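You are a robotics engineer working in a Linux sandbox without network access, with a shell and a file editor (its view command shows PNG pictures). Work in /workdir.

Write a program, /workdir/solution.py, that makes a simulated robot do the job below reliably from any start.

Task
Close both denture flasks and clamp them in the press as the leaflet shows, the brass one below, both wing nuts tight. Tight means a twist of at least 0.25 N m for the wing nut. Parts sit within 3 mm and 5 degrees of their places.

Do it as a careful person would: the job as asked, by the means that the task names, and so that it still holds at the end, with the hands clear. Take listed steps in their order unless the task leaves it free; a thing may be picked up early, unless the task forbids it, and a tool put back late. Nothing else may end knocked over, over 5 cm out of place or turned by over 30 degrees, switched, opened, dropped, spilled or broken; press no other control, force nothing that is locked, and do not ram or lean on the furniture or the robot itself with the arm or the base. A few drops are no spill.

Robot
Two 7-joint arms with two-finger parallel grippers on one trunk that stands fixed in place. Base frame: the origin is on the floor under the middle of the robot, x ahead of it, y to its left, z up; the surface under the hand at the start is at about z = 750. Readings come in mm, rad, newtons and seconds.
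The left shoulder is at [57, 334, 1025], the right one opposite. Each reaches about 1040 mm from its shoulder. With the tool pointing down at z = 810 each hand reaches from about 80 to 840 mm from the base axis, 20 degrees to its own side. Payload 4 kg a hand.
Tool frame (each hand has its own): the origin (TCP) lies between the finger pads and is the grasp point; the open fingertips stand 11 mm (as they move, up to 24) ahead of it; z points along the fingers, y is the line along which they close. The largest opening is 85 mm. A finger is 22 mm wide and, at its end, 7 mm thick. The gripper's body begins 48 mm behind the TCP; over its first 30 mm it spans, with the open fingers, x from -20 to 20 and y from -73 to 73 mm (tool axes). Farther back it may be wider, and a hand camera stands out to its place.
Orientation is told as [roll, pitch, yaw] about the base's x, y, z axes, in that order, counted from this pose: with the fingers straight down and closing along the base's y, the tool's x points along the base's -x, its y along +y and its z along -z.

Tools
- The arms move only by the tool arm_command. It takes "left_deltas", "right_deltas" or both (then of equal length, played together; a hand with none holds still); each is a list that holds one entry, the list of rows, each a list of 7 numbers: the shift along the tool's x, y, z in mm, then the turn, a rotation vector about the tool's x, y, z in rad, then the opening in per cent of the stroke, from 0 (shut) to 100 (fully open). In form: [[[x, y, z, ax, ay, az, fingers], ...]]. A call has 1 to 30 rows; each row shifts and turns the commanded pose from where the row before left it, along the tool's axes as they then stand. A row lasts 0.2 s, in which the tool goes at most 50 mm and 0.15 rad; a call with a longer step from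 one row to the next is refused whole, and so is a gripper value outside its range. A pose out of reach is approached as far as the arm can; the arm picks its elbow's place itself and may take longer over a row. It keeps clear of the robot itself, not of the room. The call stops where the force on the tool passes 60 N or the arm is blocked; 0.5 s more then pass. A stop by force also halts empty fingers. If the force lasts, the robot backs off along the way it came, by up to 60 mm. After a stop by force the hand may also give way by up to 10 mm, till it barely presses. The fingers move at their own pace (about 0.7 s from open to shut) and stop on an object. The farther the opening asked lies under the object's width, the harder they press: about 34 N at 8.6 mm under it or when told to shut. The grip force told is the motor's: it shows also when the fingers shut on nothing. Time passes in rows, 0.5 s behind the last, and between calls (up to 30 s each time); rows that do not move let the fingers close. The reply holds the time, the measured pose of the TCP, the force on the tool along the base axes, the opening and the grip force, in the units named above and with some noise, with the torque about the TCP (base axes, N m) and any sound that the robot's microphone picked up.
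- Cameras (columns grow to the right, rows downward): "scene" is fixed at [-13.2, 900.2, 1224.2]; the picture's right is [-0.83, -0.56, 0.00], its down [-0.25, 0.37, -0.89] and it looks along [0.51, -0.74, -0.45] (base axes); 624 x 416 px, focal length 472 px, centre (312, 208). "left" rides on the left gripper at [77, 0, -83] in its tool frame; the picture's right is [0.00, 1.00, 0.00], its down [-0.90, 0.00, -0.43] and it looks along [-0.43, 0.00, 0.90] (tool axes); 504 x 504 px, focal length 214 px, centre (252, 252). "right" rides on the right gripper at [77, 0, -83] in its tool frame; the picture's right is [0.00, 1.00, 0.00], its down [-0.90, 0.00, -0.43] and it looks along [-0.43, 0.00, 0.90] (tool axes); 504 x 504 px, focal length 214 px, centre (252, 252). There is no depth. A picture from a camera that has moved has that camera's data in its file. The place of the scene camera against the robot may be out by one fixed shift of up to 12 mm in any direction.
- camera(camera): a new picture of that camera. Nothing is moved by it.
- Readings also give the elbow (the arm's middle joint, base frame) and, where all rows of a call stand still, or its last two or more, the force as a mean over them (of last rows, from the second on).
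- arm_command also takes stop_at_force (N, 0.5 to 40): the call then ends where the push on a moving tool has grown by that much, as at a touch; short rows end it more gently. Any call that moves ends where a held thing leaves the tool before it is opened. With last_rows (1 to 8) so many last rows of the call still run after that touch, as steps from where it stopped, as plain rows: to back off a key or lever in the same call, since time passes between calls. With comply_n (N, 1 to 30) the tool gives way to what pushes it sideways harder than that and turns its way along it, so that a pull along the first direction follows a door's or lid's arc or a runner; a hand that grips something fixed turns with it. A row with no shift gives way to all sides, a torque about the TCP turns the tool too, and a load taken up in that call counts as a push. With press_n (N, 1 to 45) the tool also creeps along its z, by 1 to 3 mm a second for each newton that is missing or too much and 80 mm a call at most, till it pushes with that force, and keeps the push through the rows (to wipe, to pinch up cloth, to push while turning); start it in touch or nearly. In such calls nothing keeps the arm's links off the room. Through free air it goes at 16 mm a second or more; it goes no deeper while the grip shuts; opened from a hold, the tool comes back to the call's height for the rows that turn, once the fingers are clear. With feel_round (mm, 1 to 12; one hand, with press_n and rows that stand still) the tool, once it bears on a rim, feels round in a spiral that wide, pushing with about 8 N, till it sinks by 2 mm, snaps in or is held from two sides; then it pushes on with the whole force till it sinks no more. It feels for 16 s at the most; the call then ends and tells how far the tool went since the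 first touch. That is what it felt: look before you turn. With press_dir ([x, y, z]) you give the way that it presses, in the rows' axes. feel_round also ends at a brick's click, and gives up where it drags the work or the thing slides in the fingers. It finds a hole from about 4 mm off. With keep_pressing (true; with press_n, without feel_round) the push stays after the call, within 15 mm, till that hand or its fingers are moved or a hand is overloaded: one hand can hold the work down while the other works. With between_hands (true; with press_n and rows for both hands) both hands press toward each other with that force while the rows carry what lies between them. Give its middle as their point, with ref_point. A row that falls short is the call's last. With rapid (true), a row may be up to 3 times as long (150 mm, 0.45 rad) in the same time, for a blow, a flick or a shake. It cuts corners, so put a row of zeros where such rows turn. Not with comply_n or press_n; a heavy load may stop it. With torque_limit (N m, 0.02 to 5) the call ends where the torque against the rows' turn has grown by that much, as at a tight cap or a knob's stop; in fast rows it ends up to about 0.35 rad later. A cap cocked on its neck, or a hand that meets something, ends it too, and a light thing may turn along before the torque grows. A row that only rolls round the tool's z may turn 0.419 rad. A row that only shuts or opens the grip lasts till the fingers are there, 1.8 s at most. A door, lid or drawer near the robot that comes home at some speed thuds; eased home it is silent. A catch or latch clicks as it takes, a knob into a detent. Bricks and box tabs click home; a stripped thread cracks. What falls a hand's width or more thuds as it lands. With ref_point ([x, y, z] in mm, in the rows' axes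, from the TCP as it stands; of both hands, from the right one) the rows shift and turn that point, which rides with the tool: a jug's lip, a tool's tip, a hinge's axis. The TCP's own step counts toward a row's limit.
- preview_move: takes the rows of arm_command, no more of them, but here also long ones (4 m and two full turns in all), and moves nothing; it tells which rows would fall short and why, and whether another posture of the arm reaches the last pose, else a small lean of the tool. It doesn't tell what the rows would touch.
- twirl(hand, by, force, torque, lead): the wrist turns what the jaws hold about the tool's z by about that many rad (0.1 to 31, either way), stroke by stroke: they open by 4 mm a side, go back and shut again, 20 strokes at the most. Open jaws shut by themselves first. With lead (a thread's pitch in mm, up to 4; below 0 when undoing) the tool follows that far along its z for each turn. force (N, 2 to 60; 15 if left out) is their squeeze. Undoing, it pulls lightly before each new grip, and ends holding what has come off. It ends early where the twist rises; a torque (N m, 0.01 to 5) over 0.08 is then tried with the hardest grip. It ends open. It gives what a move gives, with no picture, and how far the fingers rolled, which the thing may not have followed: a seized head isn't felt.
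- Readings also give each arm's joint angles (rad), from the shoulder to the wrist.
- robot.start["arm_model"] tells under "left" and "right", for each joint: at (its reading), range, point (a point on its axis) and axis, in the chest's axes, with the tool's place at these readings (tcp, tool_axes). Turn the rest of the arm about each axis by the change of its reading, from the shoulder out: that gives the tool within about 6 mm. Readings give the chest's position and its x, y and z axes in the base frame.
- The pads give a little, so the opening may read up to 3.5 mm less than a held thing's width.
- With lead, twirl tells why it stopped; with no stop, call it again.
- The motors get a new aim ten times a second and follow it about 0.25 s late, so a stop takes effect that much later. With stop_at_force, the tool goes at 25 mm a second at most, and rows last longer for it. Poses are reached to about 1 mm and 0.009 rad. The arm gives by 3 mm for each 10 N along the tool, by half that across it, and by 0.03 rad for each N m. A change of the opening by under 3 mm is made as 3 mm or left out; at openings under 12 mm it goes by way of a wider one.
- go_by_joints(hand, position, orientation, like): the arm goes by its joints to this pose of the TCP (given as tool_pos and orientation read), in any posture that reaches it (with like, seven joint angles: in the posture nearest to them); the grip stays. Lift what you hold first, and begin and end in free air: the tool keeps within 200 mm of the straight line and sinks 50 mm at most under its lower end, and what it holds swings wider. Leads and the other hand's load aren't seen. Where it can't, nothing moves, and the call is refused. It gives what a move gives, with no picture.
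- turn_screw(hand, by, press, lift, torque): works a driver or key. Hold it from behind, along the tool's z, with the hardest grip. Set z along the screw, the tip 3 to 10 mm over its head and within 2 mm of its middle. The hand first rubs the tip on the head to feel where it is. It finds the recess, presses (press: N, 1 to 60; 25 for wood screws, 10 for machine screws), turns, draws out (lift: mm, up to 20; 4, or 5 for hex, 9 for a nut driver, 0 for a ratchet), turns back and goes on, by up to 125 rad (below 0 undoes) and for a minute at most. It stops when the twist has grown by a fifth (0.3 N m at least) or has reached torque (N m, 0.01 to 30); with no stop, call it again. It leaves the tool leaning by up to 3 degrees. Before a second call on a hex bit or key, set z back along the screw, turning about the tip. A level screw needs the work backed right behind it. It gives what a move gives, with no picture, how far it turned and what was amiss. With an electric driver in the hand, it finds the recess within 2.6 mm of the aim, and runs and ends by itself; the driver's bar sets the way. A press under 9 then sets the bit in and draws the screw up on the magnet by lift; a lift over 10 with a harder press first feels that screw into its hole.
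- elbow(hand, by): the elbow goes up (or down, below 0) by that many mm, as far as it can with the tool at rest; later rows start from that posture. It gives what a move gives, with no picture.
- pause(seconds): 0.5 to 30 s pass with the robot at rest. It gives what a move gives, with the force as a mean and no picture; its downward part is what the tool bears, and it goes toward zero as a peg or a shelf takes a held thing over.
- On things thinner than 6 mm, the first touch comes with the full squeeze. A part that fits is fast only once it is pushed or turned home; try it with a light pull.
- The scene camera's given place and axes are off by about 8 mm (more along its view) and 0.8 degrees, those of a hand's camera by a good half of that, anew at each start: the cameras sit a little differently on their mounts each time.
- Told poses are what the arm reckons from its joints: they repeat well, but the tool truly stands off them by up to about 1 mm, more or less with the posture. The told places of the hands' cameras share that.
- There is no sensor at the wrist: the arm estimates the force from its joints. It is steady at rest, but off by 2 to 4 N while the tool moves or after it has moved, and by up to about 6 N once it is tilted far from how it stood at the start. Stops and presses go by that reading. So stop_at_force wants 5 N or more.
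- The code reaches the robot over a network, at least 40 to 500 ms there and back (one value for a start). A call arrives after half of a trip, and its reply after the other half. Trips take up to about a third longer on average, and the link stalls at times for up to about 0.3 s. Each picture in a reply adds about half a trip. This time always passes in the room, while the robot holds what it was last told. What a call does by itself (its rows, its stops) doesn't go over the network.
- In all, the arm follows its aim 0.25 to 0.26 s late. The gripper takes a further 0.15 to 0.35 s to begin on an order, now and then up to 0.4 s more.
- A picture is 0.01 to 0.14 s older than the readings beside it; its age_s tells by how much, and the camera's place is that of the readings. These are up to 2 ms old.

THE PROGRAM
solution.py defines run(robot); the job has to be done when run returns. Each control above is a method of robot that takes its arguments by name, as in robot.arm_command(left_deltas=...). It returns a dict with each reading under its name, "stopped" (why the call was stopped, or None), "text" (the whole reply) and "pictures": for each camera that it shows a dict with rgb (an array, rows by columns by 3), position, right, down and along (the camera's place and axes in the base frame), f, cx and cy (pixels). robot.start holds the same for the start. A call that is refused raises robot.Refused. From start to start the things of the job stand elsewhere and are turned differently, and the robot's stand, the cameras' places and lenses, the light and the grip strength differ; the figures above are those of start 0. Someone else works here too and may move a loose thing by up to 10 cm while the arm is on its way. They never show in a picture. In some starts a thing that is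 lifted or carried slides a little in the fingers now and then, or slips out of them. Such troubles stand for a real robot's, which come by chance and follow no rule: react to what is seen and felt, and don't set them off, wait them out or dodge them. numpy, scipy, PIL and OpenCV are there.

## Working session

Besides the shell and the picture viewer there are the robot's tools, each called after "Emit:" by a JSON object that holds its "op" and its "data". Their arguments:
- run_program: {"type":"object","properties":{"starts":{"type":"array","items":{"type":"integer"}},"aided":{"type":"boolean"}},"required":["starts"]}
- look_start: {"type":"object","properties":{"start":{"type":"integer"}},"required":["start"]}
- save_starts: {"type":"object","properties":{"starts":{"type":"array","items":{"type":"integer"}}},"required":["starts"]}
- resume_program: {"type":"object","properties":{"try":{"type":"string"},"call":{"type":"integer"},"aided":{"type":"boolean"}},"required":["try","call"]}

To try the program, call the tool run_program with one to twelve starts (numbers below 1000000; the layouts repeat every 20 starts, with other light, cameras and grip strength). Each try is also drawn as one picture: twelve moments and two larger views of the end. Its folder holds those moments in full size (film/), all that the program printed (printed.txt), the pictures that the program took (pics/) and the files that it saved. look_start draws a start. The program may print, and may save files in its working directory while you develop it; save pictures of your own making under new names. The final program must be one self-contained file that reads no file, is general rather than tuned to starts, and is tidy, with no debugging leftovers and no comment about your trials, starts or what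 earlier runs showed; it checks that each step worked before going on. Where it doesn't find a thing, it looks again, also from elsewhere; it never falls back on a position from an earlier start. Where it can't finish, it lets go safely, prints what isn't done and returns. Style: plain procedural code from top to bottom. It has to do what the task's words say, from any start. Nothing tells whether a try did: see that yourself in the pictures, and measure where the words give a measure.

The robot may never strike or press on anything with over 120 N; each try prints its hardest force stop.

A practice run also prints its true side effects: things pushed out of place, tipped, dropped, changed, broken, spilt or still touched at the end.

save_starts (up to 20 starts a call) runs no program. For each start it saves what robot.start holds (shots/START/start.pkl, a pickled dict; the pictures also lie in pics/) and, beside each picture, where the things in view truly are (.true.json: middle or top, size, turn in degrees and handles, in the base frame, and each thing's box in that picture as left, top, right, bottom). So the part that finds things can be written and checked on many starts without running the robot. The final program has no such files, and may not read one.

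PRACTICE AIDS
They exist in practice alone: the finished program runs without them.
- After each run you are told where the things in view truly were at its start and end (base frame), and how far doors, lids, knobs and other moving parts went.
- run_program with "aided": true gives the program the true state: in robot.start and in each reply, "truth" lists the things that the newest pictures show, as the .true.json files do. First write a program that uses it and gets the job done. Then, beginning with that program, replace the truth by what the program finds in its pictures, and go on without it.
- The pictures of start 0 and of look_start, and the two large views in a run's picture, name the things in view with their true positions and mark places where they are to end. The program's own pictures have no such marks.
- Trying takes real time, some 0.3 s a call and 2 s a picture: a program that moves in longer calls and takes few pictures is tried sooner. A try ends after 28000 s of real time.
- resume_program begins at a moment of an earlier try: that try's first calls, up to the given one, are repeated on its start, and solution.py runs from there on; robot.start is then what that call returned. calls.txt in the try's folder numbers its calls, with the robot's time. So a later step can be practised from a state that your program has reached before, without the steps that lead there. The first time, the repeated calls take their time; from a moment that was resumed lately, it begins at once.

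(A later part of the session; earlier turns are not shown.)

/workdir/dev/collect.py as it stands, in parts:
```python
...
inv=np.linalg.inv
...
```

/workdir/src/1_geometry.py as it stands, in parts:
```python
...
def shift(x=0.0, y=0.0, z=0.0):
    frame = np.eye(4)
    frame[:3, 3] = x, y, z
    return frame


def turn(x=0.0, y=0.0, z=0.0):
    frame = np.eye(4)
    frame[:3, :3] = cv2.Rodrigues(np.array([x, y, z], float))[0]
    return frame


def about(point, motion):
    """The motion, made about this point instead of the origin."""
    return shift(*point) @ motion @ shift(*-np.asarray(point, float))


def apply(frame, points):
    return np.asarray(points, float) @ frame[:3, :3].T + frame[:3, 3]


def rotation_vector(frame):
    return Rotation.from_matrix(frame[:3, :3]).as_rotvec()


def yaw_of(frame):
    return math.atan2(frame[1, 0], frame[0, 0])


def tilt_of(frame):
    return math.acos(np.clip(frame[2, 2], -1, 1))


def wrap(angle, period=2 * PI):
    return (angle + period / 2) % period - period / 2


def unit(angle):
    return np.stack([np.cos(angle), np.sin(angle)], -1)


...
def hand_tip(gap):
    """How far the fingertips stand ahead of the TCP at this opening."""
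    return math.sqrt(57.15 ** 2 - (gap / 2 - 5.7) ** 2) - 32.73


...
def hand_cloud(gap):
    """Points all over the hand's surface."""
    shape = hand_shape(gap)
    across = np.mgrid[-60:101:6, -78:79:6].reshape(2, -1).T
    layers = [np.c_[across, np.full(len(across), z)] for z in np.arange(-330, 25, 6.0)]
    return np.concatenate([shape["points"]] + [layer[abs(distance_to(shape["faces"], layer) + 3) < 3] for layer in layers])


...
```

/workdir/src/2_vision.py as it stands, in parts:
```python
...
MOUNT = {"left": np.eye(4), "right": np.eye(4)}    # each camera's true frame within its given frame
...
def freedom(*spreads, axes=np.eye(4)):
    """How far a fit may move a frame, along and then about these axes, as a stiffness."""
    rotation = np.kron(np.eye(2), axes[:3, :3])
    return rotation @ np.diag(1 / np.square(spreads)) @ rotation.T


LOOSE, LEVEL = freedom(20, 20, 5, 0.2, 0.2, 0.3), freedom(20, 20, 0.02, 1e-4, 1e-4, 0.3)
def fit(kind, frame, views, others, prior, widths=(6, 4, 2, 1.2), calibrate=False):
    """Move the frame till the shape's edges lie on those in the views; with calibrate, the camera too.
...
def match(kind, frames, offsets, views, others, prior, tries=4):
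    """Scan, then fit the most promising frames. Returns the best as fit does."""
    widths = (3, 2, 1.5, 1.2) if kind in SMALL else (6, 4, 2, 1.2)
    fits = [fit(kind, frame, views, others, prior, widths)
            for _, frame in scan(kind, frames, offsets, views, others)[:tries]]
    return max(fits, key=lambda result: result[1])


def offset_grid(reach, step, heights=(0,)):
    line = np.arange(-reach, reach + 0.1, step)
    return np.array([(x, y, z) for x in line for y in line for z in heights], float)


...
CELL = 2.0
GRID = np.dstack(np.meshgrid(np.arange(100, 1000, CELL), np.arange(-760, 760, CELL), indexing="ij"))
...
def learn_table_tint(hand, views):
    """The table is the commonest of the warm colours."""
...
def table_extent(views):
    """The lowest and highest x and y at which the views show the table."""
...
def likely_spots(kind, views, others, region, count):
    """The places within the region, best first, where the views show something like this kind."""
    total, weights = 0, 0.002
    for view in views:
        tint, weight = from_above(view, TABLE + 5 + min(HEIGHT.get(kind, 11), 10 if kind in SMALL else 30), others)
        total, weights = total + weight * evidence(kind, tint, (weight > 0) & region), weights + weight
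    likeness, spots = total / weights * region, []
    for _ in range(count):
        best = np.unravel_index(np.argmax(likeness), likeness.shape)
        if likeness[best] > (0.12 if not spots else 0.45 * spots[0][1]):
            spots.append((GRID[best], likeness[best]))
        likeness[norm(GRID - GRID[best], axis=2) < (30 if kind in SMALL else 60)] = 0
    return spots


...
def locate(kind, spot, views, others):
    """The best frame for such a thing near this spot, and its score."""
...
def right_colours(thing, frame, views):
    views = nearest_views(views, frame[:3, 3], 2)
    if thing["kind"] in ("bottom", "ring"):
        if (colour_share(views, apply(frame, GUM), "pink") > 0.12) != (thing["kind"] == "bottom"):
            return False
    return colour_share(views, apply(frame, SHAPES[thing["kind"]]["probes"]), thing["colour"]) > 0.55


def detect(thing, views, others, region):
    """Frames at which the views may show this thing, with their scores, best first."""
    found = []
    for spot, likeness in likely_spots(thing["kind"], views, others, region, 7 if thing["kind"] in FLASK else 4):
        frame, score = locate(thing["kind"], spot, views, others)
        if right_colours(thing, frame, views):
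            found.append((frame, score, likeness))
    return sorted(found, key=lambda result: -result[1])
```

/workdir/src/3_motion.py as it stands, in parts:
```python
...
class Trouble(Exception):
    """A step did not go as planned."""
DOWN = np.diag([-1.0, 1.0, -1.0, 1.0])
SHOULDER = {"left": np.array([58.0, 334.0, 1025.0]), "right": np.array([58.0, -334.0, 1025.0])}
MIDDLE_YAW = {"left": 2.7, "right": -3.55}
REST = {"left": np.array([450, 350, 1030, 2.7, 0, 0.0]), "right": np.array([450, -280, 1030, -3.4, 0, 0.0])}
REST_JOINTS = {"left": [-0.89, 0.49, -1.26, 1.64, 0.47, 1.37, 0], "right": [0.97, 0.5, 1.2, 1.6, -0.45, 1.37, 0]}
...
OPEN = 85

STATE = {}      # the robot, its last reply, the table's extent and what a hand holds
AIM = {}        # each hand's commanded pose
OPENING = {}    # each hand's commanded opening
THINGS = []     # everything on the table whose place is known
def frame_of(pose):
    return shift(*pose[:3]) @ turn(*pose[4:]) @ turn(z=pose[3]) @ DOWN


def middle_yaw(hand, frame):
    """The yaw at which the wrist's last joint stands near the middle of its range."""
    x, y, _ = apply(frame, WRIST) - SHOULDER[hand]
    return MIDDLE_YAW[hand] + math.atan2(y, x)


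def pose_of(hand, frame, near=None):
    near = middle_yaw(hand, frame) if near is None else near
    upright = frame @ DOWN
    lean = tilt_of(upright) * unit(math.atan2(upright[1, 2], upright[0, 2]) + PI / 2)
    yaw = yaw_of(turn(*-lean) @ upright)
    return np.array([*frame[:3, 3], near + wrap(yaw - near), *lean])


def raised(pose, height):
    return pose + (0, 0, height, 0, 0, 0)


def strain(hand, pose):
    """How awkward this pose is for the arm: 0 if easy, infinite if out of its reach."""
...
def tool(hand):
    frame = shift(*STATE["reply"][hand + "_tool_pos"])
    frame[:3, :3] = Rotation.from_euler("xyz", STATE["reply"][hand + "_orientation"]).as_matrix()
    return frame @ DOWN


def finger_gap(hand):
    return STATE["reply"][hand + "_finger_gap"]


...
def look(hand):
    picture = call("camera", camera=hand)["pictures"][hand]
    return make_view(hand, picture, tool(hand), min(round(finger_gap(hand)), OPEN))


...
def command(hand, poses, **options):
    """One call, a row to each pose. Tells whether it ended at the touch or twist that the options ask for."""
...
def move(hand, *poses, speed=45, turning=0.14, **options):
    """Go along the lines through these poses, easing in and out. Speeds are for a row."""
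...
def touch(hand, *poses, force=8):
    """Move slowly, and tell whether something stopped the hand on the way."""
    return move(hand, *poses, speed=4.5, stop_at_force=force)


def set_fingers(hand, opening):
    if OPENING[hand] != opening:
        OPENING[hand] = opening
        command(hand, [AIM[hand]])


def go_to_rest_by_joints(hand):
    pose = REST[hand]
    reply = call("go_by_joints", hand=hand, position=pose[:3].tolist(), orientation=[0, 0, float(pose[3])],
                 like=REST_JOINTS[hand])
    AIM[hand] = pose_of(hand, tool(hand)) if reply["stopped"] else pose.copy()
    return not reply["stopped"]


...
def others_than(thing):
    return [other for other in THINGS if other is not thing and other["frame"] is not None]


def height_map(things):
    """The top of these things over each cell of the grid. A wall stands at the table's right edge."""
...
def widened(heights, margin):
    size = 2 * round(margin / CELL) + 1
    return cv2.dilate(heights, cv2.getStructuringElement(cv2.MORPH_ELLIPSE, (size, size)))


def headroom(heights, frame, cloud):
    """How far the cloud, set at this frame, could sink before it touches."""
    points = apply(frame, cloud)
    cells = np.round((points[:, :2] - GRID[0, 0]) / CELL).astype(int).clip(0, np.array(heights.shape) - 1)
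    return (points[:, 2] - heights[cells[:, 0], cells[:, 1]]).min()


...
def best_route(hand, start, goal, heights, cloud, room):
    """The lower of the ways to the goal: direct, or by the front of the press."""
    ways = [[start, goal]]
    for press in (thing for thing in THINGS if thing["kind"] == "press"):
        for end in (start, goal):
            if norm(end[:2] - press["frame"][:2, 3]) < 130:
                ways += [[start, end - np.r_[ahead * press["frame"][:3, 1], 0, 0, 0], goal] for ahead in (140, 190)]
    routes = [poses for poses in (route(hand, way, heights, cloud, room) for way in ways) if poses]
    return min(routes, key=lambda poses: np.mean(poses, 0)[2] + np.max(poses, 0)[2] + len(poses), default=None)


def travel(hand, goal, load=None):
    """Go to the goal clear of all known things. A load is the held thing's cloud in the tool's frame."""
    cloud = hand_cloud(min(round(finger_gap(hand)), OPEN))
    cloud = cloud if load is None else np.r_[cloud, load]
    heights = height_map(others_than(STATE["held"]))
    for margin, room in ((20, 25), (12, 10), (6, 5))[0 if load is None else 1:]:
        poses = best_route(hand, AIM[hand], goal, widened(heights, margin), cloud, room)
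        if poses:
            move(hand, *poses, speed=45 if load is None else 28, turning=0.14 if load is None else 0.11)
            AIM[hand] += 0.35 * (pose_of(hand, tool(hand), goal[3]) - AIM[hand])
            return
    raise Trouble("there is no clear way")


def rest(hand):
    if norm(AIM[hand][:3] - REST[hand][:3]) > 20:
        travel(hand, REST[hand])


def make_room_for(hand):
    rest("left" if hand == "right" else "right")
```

```bash
cd /workdir; python3 - <<'E'
import re
p='src/3_motion.py'; s=open(p).read()
s=s.replace('''STATE = {}      # the robot, its last reply, the table's extent and what a hand holds''','''STATE = {}      # the robot, its last reply, the table's extent, the press and the held thing''')
s=s.replace('''    heights = height_map(others_than(STATE["held"]))
''','''    heights = np.maximum(height_map(others_than(STATE["held"])), TABLE + 45)    # loose things may have been moved
''')
s=s.replace('''    for press in (thing for thing in THINGS if thing["kind"] == "press"):
        for end in (start, goal):
            if norm(end[:2] - press["frame"][:2, 3]) < 130:
                ways += [[start, end - np.r_[ahead * press["frame"][:3, 1], 0, 0, 0], goal] for ahead in (140, 190)]
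''','''    press = STATE["press"]["frame"]
    for end in (start, goal):
        if press is not None and norm(end[:2] - press[:2, 3]) < 130:
            ways += [[start, end - np.r_[ahead * press[:3, 1], 0, 0, 0], goal] for ahead in (140, 190)]
''')
open(p,'w').write(s)
p='src/2_vision.py'; s=open(p).read()
s=s.replace('''            found.append((frame, score, likeness))''','''            found.append((frame, score))''').replace("for spot, likeness in likely_spots(","for spot in likely_spots(")
s=s.replace('''    likeness, spots = total / weights * region, []
    for _ in range(count):
        best = np.unravel_index(np.argmax(likeness), likeness.shape)
        if likeness[best] > (0.12 if not spots else 0.45 * spots[0][1]):
            spots.append((GRID[best], likeness[best]))
''','''    likeness, spots = total / weights * region, []
    least = max(0.12, 0.45 * likeness.max())
    for _ in range(count):
        best = np.unravel_index(np.argmax(likeness), likeness.shape)
        if likeness[best] > least:
            spots.append(GRID[best])
''')
open(p,'w').write(s)
E
cat > src/4_looking.py <<'E'


# ---------------------------------------------------------------- looking about

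SURVEY = {"left": ((520, PI / 2), (330, PI / 2), (150, PI / 2), (330, 3 * PI / 2)),
          "right": ((-330, -PI / 2), (-140, -PI / 2), (-200, -3 * PI / 2))}
SURE = {"bottom": 0.5, "ring": 0.55, "lid": 0.55, "bar": 0.5, "spring": 0.36, "nut": 0.36, "press": 0.4}


def middle_of(kind, frame):
    return apply(frame, SHAPES[kind]["middle"])


def on_table():
    return ((GRID > STATE["table"][0] + 6) & (GRID < STATE["table"][1] - 6)).all(2)


def look_from(hand, poses):
    make_room_for(hand)
    views = []
    for pose in poses:
        travel(hand, pose)
        set_fingers(hand, OPEN)
        views.append(look(hand))
    return views


def survey(x):
    """Views of the whole table, from this far ahead."""
    return [view for hand, stations in SURVEY.items()
            for view in look_from(hand, [np.array([x, y, 1010, yaw, 0, 0]) for y, yaw in stations])]


def vantage(hand, point, height, twist, heights):
    """A clear pose from which the camera shows this point, with the wrist turned so far from its middle."""
    yaw = middle_yaw(hand, shift(*point) @ DOWN) + twist
    options = []
    for aside in offset_grid(140, 20):
        pose = np.array([*(point[:2] + 35 * unit(yaw) + aside[:2]), height, yaw, 0, 0])
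        pose[2] += max(0, 26 - headroom(heights, frame_of(pose), hand_cloud(OPEN)))
        options.append((norm(aside) + 0.7 * pose[2] + 25 * strain(hand, pose), pose))
    return min(options, key=lambda option: option[0])[1]


def look_around(hand, point, height, twists):
    heights = widened(height_map(others_than(None)), 20)
    poses = [vantage(hand, point, height, twist, heights) for twist in twists]
    if abs(poses[0][3] - AIM[hand][3]) > abs(poses[-1][3] - AIM[hand][3]):
        poses.reverse()
    return look_from(hand, poses)


def find_press():
    """Find the table and the press, and learn from the press how the cameras sit. Returns the views."""
    press = STATE["press"]
    for x in (470, 380, 540):
        views = survey(x)
        for hand in MOUNT:
            learn_table_tint(hand, [view for view in views if view["hand"] == hand])
        STATE["table"] = table_extent(views)
        for press["frame"], _ in detect(press, views, [], on_table())[:1]:
            scores = []
            for hand in ("right", "left"):
                views += look_around(hand, press["frame"][:3, 3], 990, (-1.7, 0, 1.7))
                press["frame"], score = fit("press", press["frame"], [view for view in views if view["hand"] == hand],
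                                            [], LEVEL, (8, 5, 3, 2, 1.2, 1), calibrate=True)
                scores.append(score)
            if min(scores) > SURE["press"]:
                return views
            MOUNT.update(left=np.eye(4), right=np.eye(4))
    raise Trouble("the press was not found")


def find_furniture(views):
    """The leaflet stands behind the press, and a board with pegs or ridges lies on each side of it."""
    centre = STATE["press"]["frame"][:2, 3]
    for kind, aside, fittings in (("leaflet", (165, 0), []),
                                  ("board", (-60, 285), [("peg", 40, -33.5), ("peg", 100, -33.5)]),
                                  ("board", (-60, -285), [("ridge", 70, -39.5), ("ridge", 70, -109)])):
        frame, _ = locate(kind, centre + aside, views, others_than(None))
        THINGS.append(dict(kind=kind, frame=frame))
        THINGS.extend(dict(kind=fitting, frame=frame @ shift(x, y)) for fitting, x, y in fittings)


def take_stock(views):
    """Find all parts that are not yet in the press, the large ones first."""
    loose = [thing for kind in ("bar", *FLASK, *SMALL) for thing in THINGS if thing["kind"] == kind and not thing["done"]]
    for thing in loose:
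        thing["frame"] = None
    for thing in loose:
        thing["guesses"] = [frame for frame, score in detect(thing, views, others_than(thing), on_table())
                            if score > 0.7 * SURE[thing["kind"]]]
        thing["frame"] = thing["guesses"].pop(0) if thing["guesses"] else None


def settle(thing, views):
    """Fit the thing's frame to the views; set it level if it stands flat on the table or a board."""
    kind, others = thing["kind"], others_than(thing)
    frame, score = fit(kind, thing["frame"], views, others, LOOSE, (2, 1.5, 1.2))
    support = TABLE if frame[2, 3] < TABLE + 4 else TABLE + 8
    if tilt_of(frame) < (0.15 if kind in SMALL else 0.045) and abs(frame[2, 3] - support) < 4:
        frame, score = fit(kind, shift(*frame[:2, 3], support) @ turn(z=yaw_of(frame)), views, others, LEVEL, (2, 1.2))
    thing["frame"] = frame
    return score


def inspect(thing):
    """Look closely where the thing is thought to be, and round about. Returns views of it, or None."""
    kind, others = thing["kind"], others_than(thing)
    for _ in range(3):
        middle = middle_of(kind, thing["frame"])
        hand = min(SHOULDER, key=lambda side: norm(middle - SHOULDER[side]) - 100 * (side == "left"))
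        views = look_around(hand, middle, max(middle[2] + 75, TABLE + 95), (-0.7, 0.7))
        found = [match(kind, [thing["frame"]], offset_grid(6, 2, (-2, 0, 2)), views, others, LOOSE),
                 locate(kind, middle[:2], views, others)]
        found = [(frame, score) for frame, score in found if right_colours(thing, frame, views)]
        if not any(score > SURE[kind] for _, score in found):
            found = detect(thing, views, others, on_table() & (norm(GRID - middle[:2], axis=2) < 170))
        frame, score = max(found, key=lambda result: result[1], default=(None, 0))
        if score < 0.8 * SURE[kind]:
            return None
        thing["frame"] = frame
        if norm(middle_of(kind, frame) - middle) < 25:
            return views if settle(thing, views) > SURE[kind] else None
    return None


def find(thing):
    """Close views of the thing, after looking over the whole table again if need be."""
    for x in (None, 470, 380, 540):
        if x:
            take_stock(survey(x))
        while thing["frame"] is not None:
            views = inspect(thing)
            if views:
                return views
            thing["frame"] = thing["guesses"].pop(0) if thing["guesses"] else None
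    raise Trouble("it was not found")
E
cat > src/5_planning.py <<'E'


# ---------------------------------------------------------------- choosing a grip

APPROACH = 45   # the last stretch to a grip, along the fingers
EAR = 62        # from a flask part's middle to the end of its ear
HALVES = (0, PI)


def pinch(point, yaw, width, lean=0.0, depth=0.0, cost=0.0, slack=16):
    """The tool's frame within the thing's, with the fingertips that much past the point."""
    frame = shift(*point) @ turn(z=yaw) @ turn(y=lean) @ DOWN @ shift(z=depth - hand_tip(width))
    return dict(frame=frame, width=round(width), opening=round(width) + slack, cost=cost)


def grips_for(kind, upright):
    if kind == "bottom":        # across the denture: the flask is wider than the hand opens
        return [pinch((3.4 * side, 2.7, 25), PI / 2 + side * 0.67 + half, 60.5) for side in (-1, 1) for half in HALVES]
    if kind == "ring":          # between an ear's end and the inside, or else by the wall
        ears = [pinch((0, 50 * side, z), half, 24, cost=z / 10) for side in (-1, 1) for z in (4, 11) for half in HALVES]
        return ears + [pinch((*(41.5 * unit(a + PI / 2)), 11), a + half, 5, cost=5)
                       for a in (-0.55, 0.55, PI - 0.55, PI + 0.55) for half in HALVES]
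    if kind == "lid":           # across an ear
        return [pinch((0, 55.5 * side, z), PI / 2 + half, 18, cost=z, slack=slack)
                for side in (-1, 1) for z in (0.6, 2.5) for half in HALVES for slack in (16, 10)]
    if kind == "bar":
        return [pinch((x, 0, z), half, 40, lean, cost=abs(x) / 5 + z / 4 + 4 * abs(lean))
                for x in (0, -10, 10, -20, 20) for z in (1.5, 4) for half in HALVES for lean in (0, -0.25, 0.25)]
    if kind == "spring" and upright:
        return [pinch((0, 0, z), yaw, 20.5, lean, cost=z / 8 + 5 * abs(lean))
                for z in (8, 12) for yaw in np.arange(12) * PI / 6 for lean in (0, 0.35, -0.35)]
    if kind == "spring":        # the fingers slant, so that it can be stood up
        return [pinch((0, 0, 11), PI / 2 + half, 20.5, lean, depth, cost=-depth / 4)
                for half in HALVES for lean in (-0.9, -0.8, -0.7, 0.7, 0.8, 0.9) for depth in (0, 3)]
    if upright:                 # by the hub, between the wings
        return [pinch((0, 0, z), half, 21, lean, cost=z / 8 + 5 * abs(lean))
                for z in (4.5, 8) for half in HALVES for lean in (0, -0.3, 0.3, -0.5, 0.5)]
    return [pinch((0, 0, 16), PI / 2 + half, 48.4, side * lean, depth, cost=-depth / 3)
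            for half in HALVES for side in (-1, 1) for lean in (0.5, 0.7, 0.9, 1.1, 1.3) for depth in (0, 2.5, 5)]


def ways_to_hold(thing):
    """The thing's frame, and any other that describes it as well, each with its grips."""
    kind, frame = thing["kind"], thing["frame"]
    upright, frames = tilt_of(frame) < 0.7, [frame]
    if kind == "spring" and not upright:
        level = math.atan2(-frame[2, 0], frame[2, 1])
        frames = [frame @ turn(z=level) @ about((0, 0, 11), turn(x=half)) for half in HALVES]
    return [(frame, grip) for frame in frames for grip in grips_for(kind, upright)]


def seats_for(thing):
    """The frames in the press at which the thing sits right."""
    count = {"bottom": 1, "spring": 12, "nut": 12}.get(thing["kind"], 2)
    return [(STATE["press"]["frame"] @ thing["place"] @ turn(z=2 * PI * index / count), 0) for index in range(count)]


def free_spots(thing):
    """Frames on clear, flat ground in easy reach, where the thing can be set down and taken anew; with costs."""
    kind, seat = thing["kind"], seats_for(thing)[0][0]
    heights, spots = height_map(others_than(thing)), []
    for level in (TABLE, TABLE + 8):
        room = CELL * cv2.distanceTransform(np.uint8((abs(heights - level) < 1) & on_table()), cv2.DIST_L2, 5)
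        clear = room[::15, ::15] > SHAPES[kind]["radius"] + (28 if kind in SMALL else 12)
        spots += [(x, y, level) for x, y in GRID[::15, ::15][clear]]
    easy = np.array([430, np.clip(thing["frame"][1, 3], 0, 200), TABLE])
    tips = (0, -0.3, 0.3, -0.5, 0.5) if kind == "nut" and tilt_of(thing["frame"]) > 0.7 else (0,)
    return [(shift(*spot) @ turn(z=yaw_of(seat) + yaw) @ shift(z=10.5 * abs(math.sin(tip))) @ turn(x=tip),
             norm(spot - easy) / 100 + abs(yaw) / 3 + 4 * abs(tip))
            for spot in sorted(spots, key=lambda spot: norm(spot - easy))[:8]
            for yaw in np.arange(-3, 5) * PI / 4 for tip in tips]


def swung(frame, grip, angle, inset=0.0):
    """The tool's frame while a lid at this frame stands on its far ear, swung up by the angle in the fingers."""
    pivot = apply(grip["frame"], (0, 0, hand_tip(grip["width"]) - 4.5))
    side = np.sign(pivot[1])
    return (frame @ shift(y=side * inset * min(1, angle / 0.8)) @ about((0, -side * EAR, 0), turn(x=side * angle))
            @ about(pivot, turn(x=-side * angle)) @ grip["frame"])


def awkwardness(hand, kind, frame, grip, opening, maps):
    """The cost of having the hand at this grip on a thing at this frame; infinite if it cannot be."""
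    there = frame @ grip["frame"]
    stations = [(there, grip["width"]), (there, opening), (there @ shift(z=-APPROACH), opening)]
    if kind == "lid":
        stations += [(swung(frame, grip, angle), grip["width"]) for angle in (0.4, 0.8)]
    pose = pose_of(hand, there)
    cost = strain(hand, pose) + strain(hand, raised(pose, APPROACH + 12)) + 2 * norm(pose[4:])
    for station, gap in stations:
        if cost == math.inf or headroom(maps[0], station, hand_cloud(gap)) < 0.2:
            return math.inf
        cost += 0.7 * sum(headroom(heights, station, hand_cloud(gap)) < 0.2 for heights in maps[1:])
    return cost


def choose(thing, seats, upright_tool=False):
    """The best hand, the thing's frame, a grip and one of the seats to take it to; None if there is no way."""
    kind, heights = thing["kind"], height_map(others_than(thing))
    maps, options = [widened(heights, margin) for margin in (2, 6, 12)], []
    for hand in SHOULDER:
        for frame, grip in ways_to_hold(thing):
            cost = grip["cost"] + awkwardness(hand, kind, frame, grip, grip["opening"], maps)
            cost += 3 * sum(norm(grip["frame"] - failed) < 1 for failed in thing["failed"])
            if cost < math.inf and not (upright_tool and tilt_of(grip["frame"] @ DOWN) > 0.01):
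                options += [(cost + extra + strain(hand, pose_of(hand, seat @ grip["frame"])), cost + extra, hand, frame, grip, seat)
                            for seat, extra in seats]
    best, least = None, math.inf
    for bound, cost, hand, frame, grip, seat in sorted(options, key=lambda option: option[0]):
        if bound >= least:
            break
        cost += awkwardness(hand, kind, seat, grip, grip["width"] + 8, maps)
        start, goal = pose_of(hand, frame @ grip["frame"]), pose_of(hand, seat @ grip["frame"])
        cost += 0.1 * abs(goal[3] - start[3])
        if cost < least and best_route(hand, raised(start, 25), raised(goal, clearance(kind, seat)), maps[1],
                                       np.r_[hand_cloud(grip["width"]), load_of(kind, inv(grip["frame"]))], 5):
            best, least = (hand, frame, grip, seat), cost
    return best


def load_of(kind, held):
    return apply(held, SHAPES[kind]["points"])


def clearance(kind, seat):
    """How far above this seat the thing is held before it is lowered."""
    on_posts = kind not in FLASK and seat[2, 3] > TABLE + 50
    return TABLE + POST_HEIGHT + 11 - seat[2, 3] if on_posts else 28
E
```

```text
(no output)
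```

```bash
cd /workdir; python3 - <<'E'
p='src/3_motion.py'; s=open(p).read()
s=s.replace('np.array([450, 350, 1030, 2.7, 0, 0.0]), "right": np.array([450, -280, 1030, -3.4, 0, 0.0])','np.array([430, 400, 1030, 2.8, 0, 0.0]), "right": np.array([420, -310, 1030, -3.4, 0, 0.0])')
open(p,'w').write(s)
p='src/5_planning.py'; s=open(p).read()
s=s.replace('''    return dict(frame=frame, width=round(width), opening=round(width) + slack, cost=cost)
''','''    return dict(frame=frame, width=round(width), opening=round(width) + slack, cost=cost,
                pivot=(0, 0, hand_tip(width) - 4.5))
''')
s=s.replace('''pivot = apply(grip["frame"], (0, 0, hand_tip(grip["width"]) - 4.5))''','''pivot = apply(grip["frame"], grip["pivot"])''')
open(p,'w').write(s)
E
cat > src/6_handling.py <<'E'


# ---------------------------------------------------------------- taking and setting down

def pose_near(hand, frame):
    return pose_of(hand, frame, AIM[hand][3])


def back_off(hand):
    move(hand, pose_near(hand, frame_of(AIM[hand]) @ shift(z=-APPROACH)), speed=15)


def holds(hand, grip):
    return -5 < finger_gap(hand) - grip["width"] < 4


def pick_up(hand, thing, grip, views):
    kind = thing["kind"]
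    make_room_for(hand)
    set_fingers(hand, grip["opening"])
    travel(hand, pose_of(hand, thing["frame"] @ grip["frame"] @ shift(z=-APPROACH)))
    view = look(hand)
    frame, score = fit(kind, thing["frame"], [view], others_than(thing), freedom(3, 3, 1, 0.02, 0.02, 0.05), (2, 1.2))
    if score < 0.6 * SURE[kind] or norm(frame[:3, 3] - thing["frame"][:3, 3]) > 4:
        raise Trouble("it has been moved")
    settle(thing, views + [view])
    goal = pose_near(hand, thing["frame"] @ grip["frame"])
    STATE["busy"] = hand
    if touch(hand, goal) and norm(AIM[hand][:3] - goal[:3]) > 2.5:
        thing["failed"].append(grip["frame"])
        raise Trouble("the fingers met something")
    set_fingers(hand, 0)
    if not holds(hand, grip):
        thing["failed"].append(grip["frame"])
        raise Trouble("the grip missed")
    STATE["held"] = thing
    thing.update(grip=grip, held=inv(tool(hand)) @ thing["frame"])
    if kind == "lid":           # a heavy lid swings down in the fingers: let it roll on its far ear, not drag
        move(hand, *[pose_near(hand, swung(thing["frame"], grip, angle)) for angle in np.arange(1, 12) * 0.1], speed=10)
    move(hand, raised(AIM[hand], 25), speed=10)
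    see_held(hand, thing)


def see_held(hand, thing):
    """Look how the thing lies in the fingers. Returns the view."""
    kind, grip, view = thing["kind"], thing["grip"], look(hand)
    if not holds(hand, grip):
        raise Trouble("it has slipped from the grip")
    swings = np.arange(-1.6, 1.61, 0.08) if kind == "lid" else np.arange(-0.24, 0.25, 0.08)
    frames = [view["tool"] @ about(grip["pivot"], turn(y=swing)) @ thing["held"] for swing in swings]
    frames = [frame for frame in frames if middle_of(kind, frame)[2] < view["tool"][2, 3]]
    offsets = np.mgrid[-6:7:2, -4:5:2, -6:7:2].reshape(3, -1).T @ view["tool"][:3, :3].T
    prior = freedom(4, 1, 3, 0.02, 0.1, 0.05, axes=view["tool"]) if kind in SMALL else freedom(
        8, 4, 8, 0.05, 0.15, 0.1, axes=view["tool"])
    frame, score = match(kind, frames, offsets, [view], others_than(thing), prior, 3)
    if score > 0.6 * SURE[kind]:
        thing["held"] = inv(view["tool"]) @ frame
    thing["frame"] = view["tool"] @ thing["held"]
    return view


def way_down(thing, seat):
    """The tool's frames from the first touch of the held thing till it lies on the seat."""
    kind, grip, held = thing["kind"], thing["grip"], thing["held"]
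    axis = np.cross(held[:3, 2], grip["frame"][2, :3])
    angle = math.atan2(norm(axis), held[:3, 2] @ grip["frame"][2, :3])
    if angle > 0.07 and kind != "lid":
        return [seat @ inv(held)]
    level = about(held[:3, 3] if kind in SMALL else grip["pivot"], turn(*axis * angle / (norm(axis) + 1e-9))) @ held
    if angle < 0.07:
        return [seat @ inv(level)]
    return [swung(seat, dict(grip, frame=inv(level)), swing, 2.5) for swing in np.linspace(angle, 0, 12)]


def hover_over(hand, thing, seat):
    kind, grip, way = thing["kind"], thing["grip"], way_down(thing, seat)
    goal, load = raised(pose_of(hand, way[0]), clearance(kind, seat)), load_of(kind, thing["held"])
    if kind == "lid" and (len(way) > 1 or thing["colour"] == "brass"):
        side = np.sign(thing["held"][0, 3])
        load = np.concatenate([load_of(kind, about(grip["pivot"], turn(y=-side * swing)) @ inv(grip["frame"]))
                               for swing in (0, 0.5, 1, 1.5)])
        goal[2] = seat[2, 3] + 2 * EAR + 34
    travel(hand, goal, load)


def refit_press(view):
    """Correct the press's frame, with all that sits in it, by this view. Returns the correction."""
    press = STATE["press"]
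    frame, score = fit("press", press["frame"], [view], others_than(press), freedom(1, 1, 0.02, 1e-4, 1e-4, 0.008), (3, 2, 1.2))
    if score < 0.5 * SURE["press"]:
        return np.eye(4)
    correction = frame @ inv(press["frame"])
    for thing in THINGS:
        if thing is press or thing.get("done"):
            thing["frame"] = correction @ thing["frame"]
    return correction


def sits_on(thing, seat):
    """Whether the thing's frame is that of the seat, as near as pictures tell."""
    kind = thing["kind"]
    error = inv(seat) @ thing["frame"]
    x, y, z = middle_of(kind, error) - SHAPES[kind]["middle"]
    if kind in SMALL:
        return math.hypot(x, y) < 3 and z < 2.5
    return (math.hypot(x, y) < 3 and abs(z) < 2.5 and tilt_of(error) < 0.05
            and abs(wrap(yaw_of(error), 2 * PI if kind == "bottom" else PI)) < 0.07)


def feel_home(hand):
    """Feel round, pressing lightly, till the held thing sinks onto its pins or posts."""
    command(hand, [AIM[hand]] * 2, press_n=8, feel_round=3, press_dir=(-tool(hand)[2, :3]).tolist())


def lower_onto(hand, thing, seat):
    way = [pose_near(hand, frame) for frame in way_down(thing, seat)]
    move(hand, raised(way[0], clearance(thing["kind"], seat)), speed=15)
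    touch(hand, *way, raised(way[-1], -3), force=9)


def release(hand):
    thing, STATE["held"] = STATE["held"], None
    thing["frame"] = tool(hand) @ thing["held"]
    set_fingers(hand, min(round(finger_gap(hand)) + 8, OPEN))
    back_off(hand)
    STATE["busy"] = None


def set_aside(hand, thing, spot):
    hover_over(hand, thing, spot)
    see_held(hand, thing)
    lower_onto(hand, thing, spot)
    release(hand)


def set_in_press(hand, thing, seat):
    for _ in range(4):
        hover_over(hand, thing, seat)
        seat = refit_press(see_held(hand, thing)) @ seat
        lower_onto(hand, thing, seat)
        see_held(hand, thing)
        if thing["kind"] == "nut" or not sits_on(thing, seat):
            feel_home(hand)
            see_held(hand, thing)
        if sits_on(thing, seat) and (thing["kind"] != "nut" or start_thread(hand)):
            return
        lift = pose_of(hand, way_down(thing, seat)[0])[2] + clearance(thing["kind"], seat) - AIM[hand][2]
        move(hand, raised(AIM[hand], lift), speed=10)
        see_held(hand, thing)
    raise Trouble("it does not go into its place")


def let_go():
    """After a trouble: set down what is held, and draw the hand clear."""
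    hand, thing = STATE["busy"], STATE["held"]
    if thing and finger_gap(hand) > 3:
        spots = sorted(free_spots(thing), key=lambda spot: spot[1] + strain(hand, pose_of(hand, spot[0] @ thing["grip"]["frame"])))
        for spot, _ in spots[:3]:
            try:
                return set_aside(hand, thing, spot)
            except Trouble:
                if finger_gap(hand) <= 3:
                    break
    if thing:
        thing["frame"] = tool(hand) @ thing["held"]
        if finger_gap(hand) > 3:
            touch(hand, raised(AIM[hand], TABLE - thing["frame"][2, 3] - 3))
            return release(hand)
        thing["frame"], STATE["held"] = shift(*middle_of(thing["kind"], thing["frame"])[:2], TABLE), None
    if hand:
        set_fingers(hand, max(OPENING[hand], min(round(finger_gap(hand)) + 8, OPEN)))
        back_off(hand)
        STATE["busy"] = None


# ---------------------------------------------------------------- the wing nuts

PITCH = 1.5


def rolled(hand, twist):
    """The hand's pose with the wrist so far from its middle. Less twist tightens."""
    return np.r_[AIM[hand][:3], middle_yaw(hand, frame_of(AIM[hand])) + twist, AIM[hand][4:]]


def start_thread(hand):
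    """Turn the nut on under a light push, and tell whether it then holds against a pull."""
    move(hand, rolled(hand, 2.4), turning=0.4)
    move(hand, rolled(hand, -PI / 2), turning=0.4, press_n=5)
    move(hand, raised(AIM[hand], 1.5))
    relaxed = AIM[hand].copy()
    holding = move(hand, raised(relaxed, 5), speed=1, stop_at_force=6)
    if holding:
        move(hand, relaxed)
    return holding


def regrip(hand):
    """Let go of the nut, turn back by half a turn and take it again."""
    set_fingers(hand, 62)
    move(hand, AIM[hand] + (0, 0, 0, PI, 0, 0), turning=0.4)
    AIM[hand], OPENING[hand] = AIM[hand], 0
    command(hand, [raised(AIM[hand], -PITCH / 2)])
    command(hand, [AIM[hand]])


def run_down(hand):
    for _ in range(20):
        regrip(hand)
        if move(hand, rolled(hand, -PI / 2), turning=0.4, torque_limit=0.3):
            return
    raise Trouble("the nut does not come down")
E
cat > src/7_job.py <<'E'


# ---------------------------------------------------------------- the job

def list_parts():
    """The parts in the leaflet's order, each with its place in the press."""
    parts, z = [], BASE_HEIGHT
    for metal, colour in (("brass", "brass"), ("alloy", "grey")):
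        for kind in FLASK:
            parts.append((f"{metal} {kind}", kind, colour, shift(z=z)))
            z += HEIGHT[kind]
    parts.append(("bar", "bar", "blue", shift(z=z)))
    for kind, colour, foot in (("spring", "brass", z + HEIGHT["bar"]), ("nut", "grey", POST_HEIGHT - 3)):
        parts += [(f"{order} {kind}", kind, colour, shift(x, 0, foot)) for order, x in zip(("first", "second"), POSTS)]
    return [dict(name=name, kind=kind, colour=colour, place=place, frame=None, done=False, guesses=[], failed=[])
            for name, kind, colour, place in parts]


def move_part(thing):
    """Find the part and take it to its place, or to a spot from which that can be done. Tells if it is in place."""
    kind, views = thing["kind"], find(thing)
    if kind != "nut" and sits_on(thing, seats_for(thing)[0][0]):
        return True
    plan = choose(thing, seats_for(thing), upright_tool=kind == "nut")
    direct, plan = plan is not None, plan or choose(thing, free_spots(thing))
    if plan is None:
        raise Trouble("there is no way to take it")
    hand, thing["frame"], grip, seat = plan
    pick_up(hand, thing, grip, views)
    if not direct:
        set_aside(hand, thing, seat)
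        return False
    set_in_press(hand, thing, seat)
    if kind == "nut":
        run_down(hand)
    release(hand)
    settle(thing, [look(hand)])
    return sits_on(thing, seat)


def install(thing):
    for _ in range(8):
        try:
            if move_part(thing):
                thing["done"] = True
                if thing["kind"] != "nut":
                    thing["frame"] = seats_for(thing)[0][0]
                return
        except Trouble as trouble:
            print(f"{thing['name']}: {trouble}")
            let_go()
    raise Trouble(f"the {thing['name']} could not be put in place")


def prepare(robot):
    STATE.update(robot=robot, reply=robot.start, held=None, busy=None, table=GRID[[0, -1], [0, -1]],
                 press=dict(kind="press", colour="blue", frame=None))
    parts = list_parts()
    THINGS[:] = [STATE["press"], *parts]
    for hand in ("right", "left"):
        OPENING[hand] = OPEN
        go_to_rest_by_joints(hand)
    return parts


def run(robot):
    parts = prepare(robot)
    try:
        views = find_press()
        find_furniture(views)
        take_stock(views)
        for thing in parts:
            install(thing)
    except Trouble as trouble:
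        print(f"Stopped: {trouble}. Not done:", ", ".join(thing["name"] for thing in parts if not thing["done"]))
    for hand in REST:
        rest(hand)
E
cat > dev/harness.py <<'E'


# ================================================================ development harness
import pickle as _pk, time as _tm, traceback as _tb
np.set_printoptions(precision=1, suppress=True, linewidth=200)
_H = dict(truth=[], log=open("log.txt", "w"), n=0, views=[])
def _log(*a):
    print(f"[{STATE['reply']['time_s']:.0f}]", *a, file=_H["log"], flush=True)
def _err(kind, F, name=""):
    ts = [t for t in _H["truth"] if t["name"].split()[-1] == kind and (kind not in FLASK or t["name"][:5] == name[:5])]
    if not ts or F is None: return "-"
    c = apply(F, [0, 0, ts[0]["size"][2] / 2]); t = min(ts, key=lambda t: norm(c - t["centre"]))
    per = 360 if kind == "bottom" else 180
    y = "" if kind == "spring" else f" y{(math.degrees(yaw_of(F)) - t['yaw'] + per / 2) % per - per / 2:.0f}"
    return f"err{(c - t['centre']).round(1)}{y} t{math.degrees(tilt_of(F)):.0f}/{t['tilt']}"
def _terr(thing): return _err(thing["kind"], thing["frame"], thing.get("name", ""))
_call = call
def call(control, **a):
    r = _call(control, **a)
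    if r.get("truth") and control == "camera": _H["truth"] = r["truth"]
    if r.get("stopped") and control != "camera": _log("   stop", {k: v for k, v in a.items() if "deltas" not in k}, r["stopped"][:110])
    for k in r:
        if "sound" in k or "heard" in k or "feel" in k: _log("   ", k, r[k])
    if "right_elbow" in r and STATE["table"][0, 1] + 95 > r["right_elbow"][1]: _log("   ELBOW", r["right_elbow"])
    return r
_mv = make_view
def make_view(hand, picture, tool, gap):
    v = _mv(hand, picture, tool, gap); _H["n"] += 1; v["n"] = _H["n"]
    _pk.dump(dict(hand=hand, pic={**picture, "rgb": np.asarray(picture["rgb"], np.uint8)}, tool=tool, gap=gap, truth=_H["truth"], mount=dict(MOUNT), tint=dict(TABLE_TINT), table=STATE["table"],
                  things=[{k: w for k, w in t.items()} for t in THINGS], aim=dict(AIM), opening=dict(OPENING), time=STATE["reply"]["time_s"]), open(f"v{_H['n']:03d}.pkl", "wb"))
    return v
_fit = fit
def fit(*a, **k):
    r = _fit(*a, **k); _H["score"] = r[1]; _H.setdefault("scores", []).append(r[1]); return r
_match = match
def match(*a, **k):
    r = _match(*a, **k); _H["mscore"] = r[1]; return r
def _wrap(name, after):
    f = globals()[name]
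    def g(*a, **k):
        t0 = _tm.process_time(); _H["scores"] = []
        r = f(*a, **k); s = after(r, *a, **k)
        if s: _log(name, s, f"cpu{_tm.process_time() - t0:.0f}" if _tm.process_time() - t0 > 4 else "")
        return r
    globals()[name] = g
_wrap("find_press", lambda r: f"{_err('press', STATE['press']['frame'])} s{_H['score']:.2f} table {STATE['table'].ravel()}")
_wrap("take_stock", lambda r, v: "; ".join(f"{t['name']} {'?' if t['frame'] is None else middle_of(t['kind'], t['frame']).round().astype(int)}" for t in THINGS if "name" in t and not t["done"]))
_wrap("inspect", lambda r, t: f"== {t['name']} v{_H['n']} {'ok' if r else 'FAIL'} s{_H['score']:.2f} m{_H['mscore']:.2f} {_terr(t)}")
_wrap("choose", lambda r, t, s, **k: "none" if r is None else f"{r[0]} cost{r[2]['cost']:.1f} w{r[2]['width']} pick{pose_of(r[0], r[1] @ r[2]['frame'])} put{pose_of(r[0], r[3] @ r[2]['frame'])}")
_wrap("settle", lambda r, t, v: f"v{_H['n']} s{r:.2f} {_terr(t)}" if len(v) != 2 else "")
def _held(r, h, t):
    D = t["held"] @ t["grip"]["frame"]; d = t["held"][:3, 3] - inv(t["grip"]["frame"])[:3, 3]
    return f"v{_H['n']} s{_H['mscore']:.2f} gap{finger_gap(h)} slid{d} rot{np.degrees(rotation_vector(D))} {_terr(t)} z{t['frame'][2, 3] - TABLE:.1f}"
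_wrap("see_held", _held)
_wrap("refit_press", lambda r, v: f"s{_H['score']:.2f} {_err('press', STATE['press']['frame'])}")
def _sits(r, t, s):
    e = inv(s) @ t["frame"]
    return f"{r} {middle_of(t['kind'], e) - SHAPES[t['kind']]['middle']} y{math.degrees(wrap(yaw_of(e), PI)):.1f} t{math.degrees(tilt_of(e)):.1f}" if norm(e[:3, 3]) < 60 else ""
_wrap("sits_on", _sits)
_wrap("start_thread", lambda r, h: f"{r} {AIM[h][:3]} {STATE['reply'][h + '_wrist_force']}")
_wrap("let_go", lambda r: "done")
_ti = Trouble.__init__
def _tinit(self, *a): Exception.__init__(self, *a); _log("TROUBLE", *a, f"v{_H['n']}", [f.name for f in _tb.extract_stack()[-7:-1] if f.name not in ("g",)])
Trouble.__init__ = _tinit
E
cat > dev/build.sh <<'E'
#!/bin/bash
cd /workdir; cat src/[0-9]*.py "$@" > solution.py; python3 -c "import ast;ast.parse(open('solution.py').read())"; wc -l solution.py
E
chmod +x dev/build.sh; dev/build.sh dev/harness.py
```

```text
1438 solution.py
```

Emit:
{"op": "run_program", "data": {"starts": [6,7], "aided": true}}

```text
start 6: the program ran to its end; ended at 803 s after 327 calls; force stops 0; side effects: none; picture: runs/024_start6/film.png
truly, at the start (base frame, mm): flask press middle [582.0, 105.0, 843.0], turned -97.0 degrees; brass flask bottom middle [342.0, 421.0, 778.0], turned -17.0 degrees; brass flask ring middle [599.0, 493.0, 775.0], turned -172.0 degrees; brass flask lid middle [580.0, 309.0, 766.0], turned 144.0 degrees; alloy flask bottom middle [388.0, -60.0, 778.0], turned -47.0 degrees; alloy flask ring middle [613.0, -83.0, 775.0], turned 75.0 degrees; alloy flask lid middle [651.0, -298.0, 766.0], turned 158.0 degrees; pressure bar middle [370.0, -229.0, 764.0], turned 92.0 degrees; press spring middle [354.0, 192.0,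 761.0], turned -159.0 degrees; press spring middle [469.0, 109.0, 761.0], turned -1.0 degrees; wing nut middle [333.0, 66.0, 763.0], turned -72.0 degrees; wing nut middle [340.0, 289.0, 771.0], turned 162.0 degrees; left flask board middle [480.0, 396.0, 760.0], turned -93.0 degrees; right flask board middle [505.0, -171.0, 758.0], turned -89.0 degrees; flask press leaflet middle [822.0, 99.0, 883.0], turned -84.0 degrees
truly, at the end (base frame, mm): flask press middle [582.0, 105.0, 843.0], turned -97.0 degrees; brass flask bottom middle [582.0, 105.0, 786.0], turned 83.0 degrees; brass flask ring middle [582.0, 105.0, 807.0], turned 83.0 degrees; brass flask lid middle [582.0, 105.0, 826.0], turned 83.0 degrees; alloy flask bottom middle [582.0, 105.0, 848.0], turned 84.0 degrees; alloy flask ring middle [582.0, 105.0, 869.0], turned -97.0 degrees; alloy flask lid middle [582.0, 105.0, 888.0], turned 83.0 degrees; pressure bar middle [370.0, -229.0, 764.0], turned 92.0 degrees; press spring middle [354.0, 192.0, 761.0], turned -159.0 degrees; press spring middle [469.0, 109.0, 761.0], turned -1.0 degrees; wing nut middle [333.0, 66.0, 763.0], turned -72.0 degrees; wing nut middle [340.0, 289.0, 771.0], turned 162.0 degrees; left flask board middle [480.0, 396.0, 760.0], turned -93.0 degrees; right flask board middle [505.0, -171.0, 758.0], turned -89.0 degrees
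brass lid: it does not go into its place
brass lid: it does not go into its place
bar: there is no way to take it
bar: there is no way to take it
bar: there is no way to take it
bar: there is no way to take it
bar: there is no way to take it
bar: there is no way to take it
bar: there is no way to take it
bar: there is no way to take it
Stopped: the bar could not be put in place. Not done: bar, first spring, second spring, first nut, second nut

start 7: the program crashed; ended at 720 s after 288 calls; force stops 0; side effects: flasks spring is still touched; picture: runs/024_start7/film.png
truly, at the start (base frame, mm): flask press middle [475.0, 129.0, 843.0], turned -79.0 degrees; brass flask bottom middle [349.0, 593.0, 775.0], turned 102.0 degrees; brass flask ring middle [534.0, 544.0, 775.0], turned 102.0 degrees; brass flask lid middle [522.0, 361.0, 766.0], turned 143.0 degrees; alloy flask bottom middle [317.0, -318.0, 778.0], turned 100.0 degrees; alloy flask ring middle [541.0, -114.0, 775.0], turned -90.0 degrees; alloy flask lid middle [556.0, -317.0, 766.0], turned -132.0 degrees; pressure bar middle [430.0, -310.0, 767.0], turned 98.0 degrees; press spring middle [337.0, 460.0, 769.0], turned -76.0 degrees; press spring middle [352.0, 79.0, 761.0], turned 61.0 degrees; wing nut middle [326.0, 153.0, 763.0], turned -130.0 degrees; wing nut middle [347.0, 295.0, 771.0], turned 65.0 degrees; left flask board middle [465.0, 429.0, 760.0], turned -91.0 degrees; right flask board middle [457.0, -184.0, 758.0], turned -90.0 degrees; flask press leaflet middle [785.0, 105.0, 883.0], turned -92.0 degrees
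truly, at the end (base frame, mm): flask press middle [475.0, 129.0, 843.0], turned -79.0 degrees; brass flask bottom middle [476.0, 129.0, 786.0], turned 101.0 degrees; brass flask ring middle [476.0, 129.0, 807.0], turned 100.0 degrees; brass flask lid middle [477.0, 129.0, 826.0], turned 100.0 degrees; alloy flask bottom middle [476.0, 129.0, 848.0], turned 100.0 degrees; alloy flask ring middle [476.0, 129.0, 869.0], turned -79.0 degrees; alloy flask lid middle [476.0, 129.0, 888.0], turned -79.0 degrees; pressure bar middle [476.0, 130.0, 896.0], turned 100.0 degrees; press spring middle [464.0, 195.0, 913.0], turned -118.0 degrees; press spring middle [490.0, 66.0, 939.0], turned 58.0 degrees; wing nut middle [326.0, 153.0, 763.0], turned -130.0 degrees; wing nut middle [347.0, 295.0, 771.0], turned 65.0 degrees; right flask board middle [457.0, -184.0, 758.0], turned -90.0 degrees; flask press leaflet middle [785.0, 105.0, 883.0], turned -92.0 degrees; left flask board middle [465.0, 429.0, 760.0], turned -91.0 degrees
Traceback (most recent call last):
  File "solution.py", line 1370, in run
    install(thing)
    ~~~~~~~^^^^^^^
  File "solution.py", line 1341, in install
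    if move_part(thing):
       ~~~~~~~~~^^^^^^^
  File "solution.py", line 1330, in move_part
    set_in_press(hand, thing, seat)
    ~~~~~~~~~~~~^^^^^^^^^^^^^^^^^^^
  File "solution.py", line 1224, in set_in_press
    seat = refit_press(see_held(hand, thing)) @ seat
                       ~~~~~~~~^^^^^^^^^^^^^
  File "solution.py", line 1416, in g
    r = f(*a, **k); s = after(r, *a, **k)
  File "solution.py", line 1140, in see_held
    frame, score = match(kind, frames, offsets, [view], others_than(thing), prior, 3)
                   ~~~~~^^^^^^^^^^^^^^^^^^^^^^^^^^^^^^^^^^^^^^^^^^^^^^^^^^^^^^^^^^^^^
  File "solution.py", line 1411, in match
    r = _match(*a, **k); _H["mscore"] = r[1]; return r
  File "solution.py", line 423, in match
    return max(fits, key=lambda result: result[1])
ValueError: max() iterable argument is empty
```

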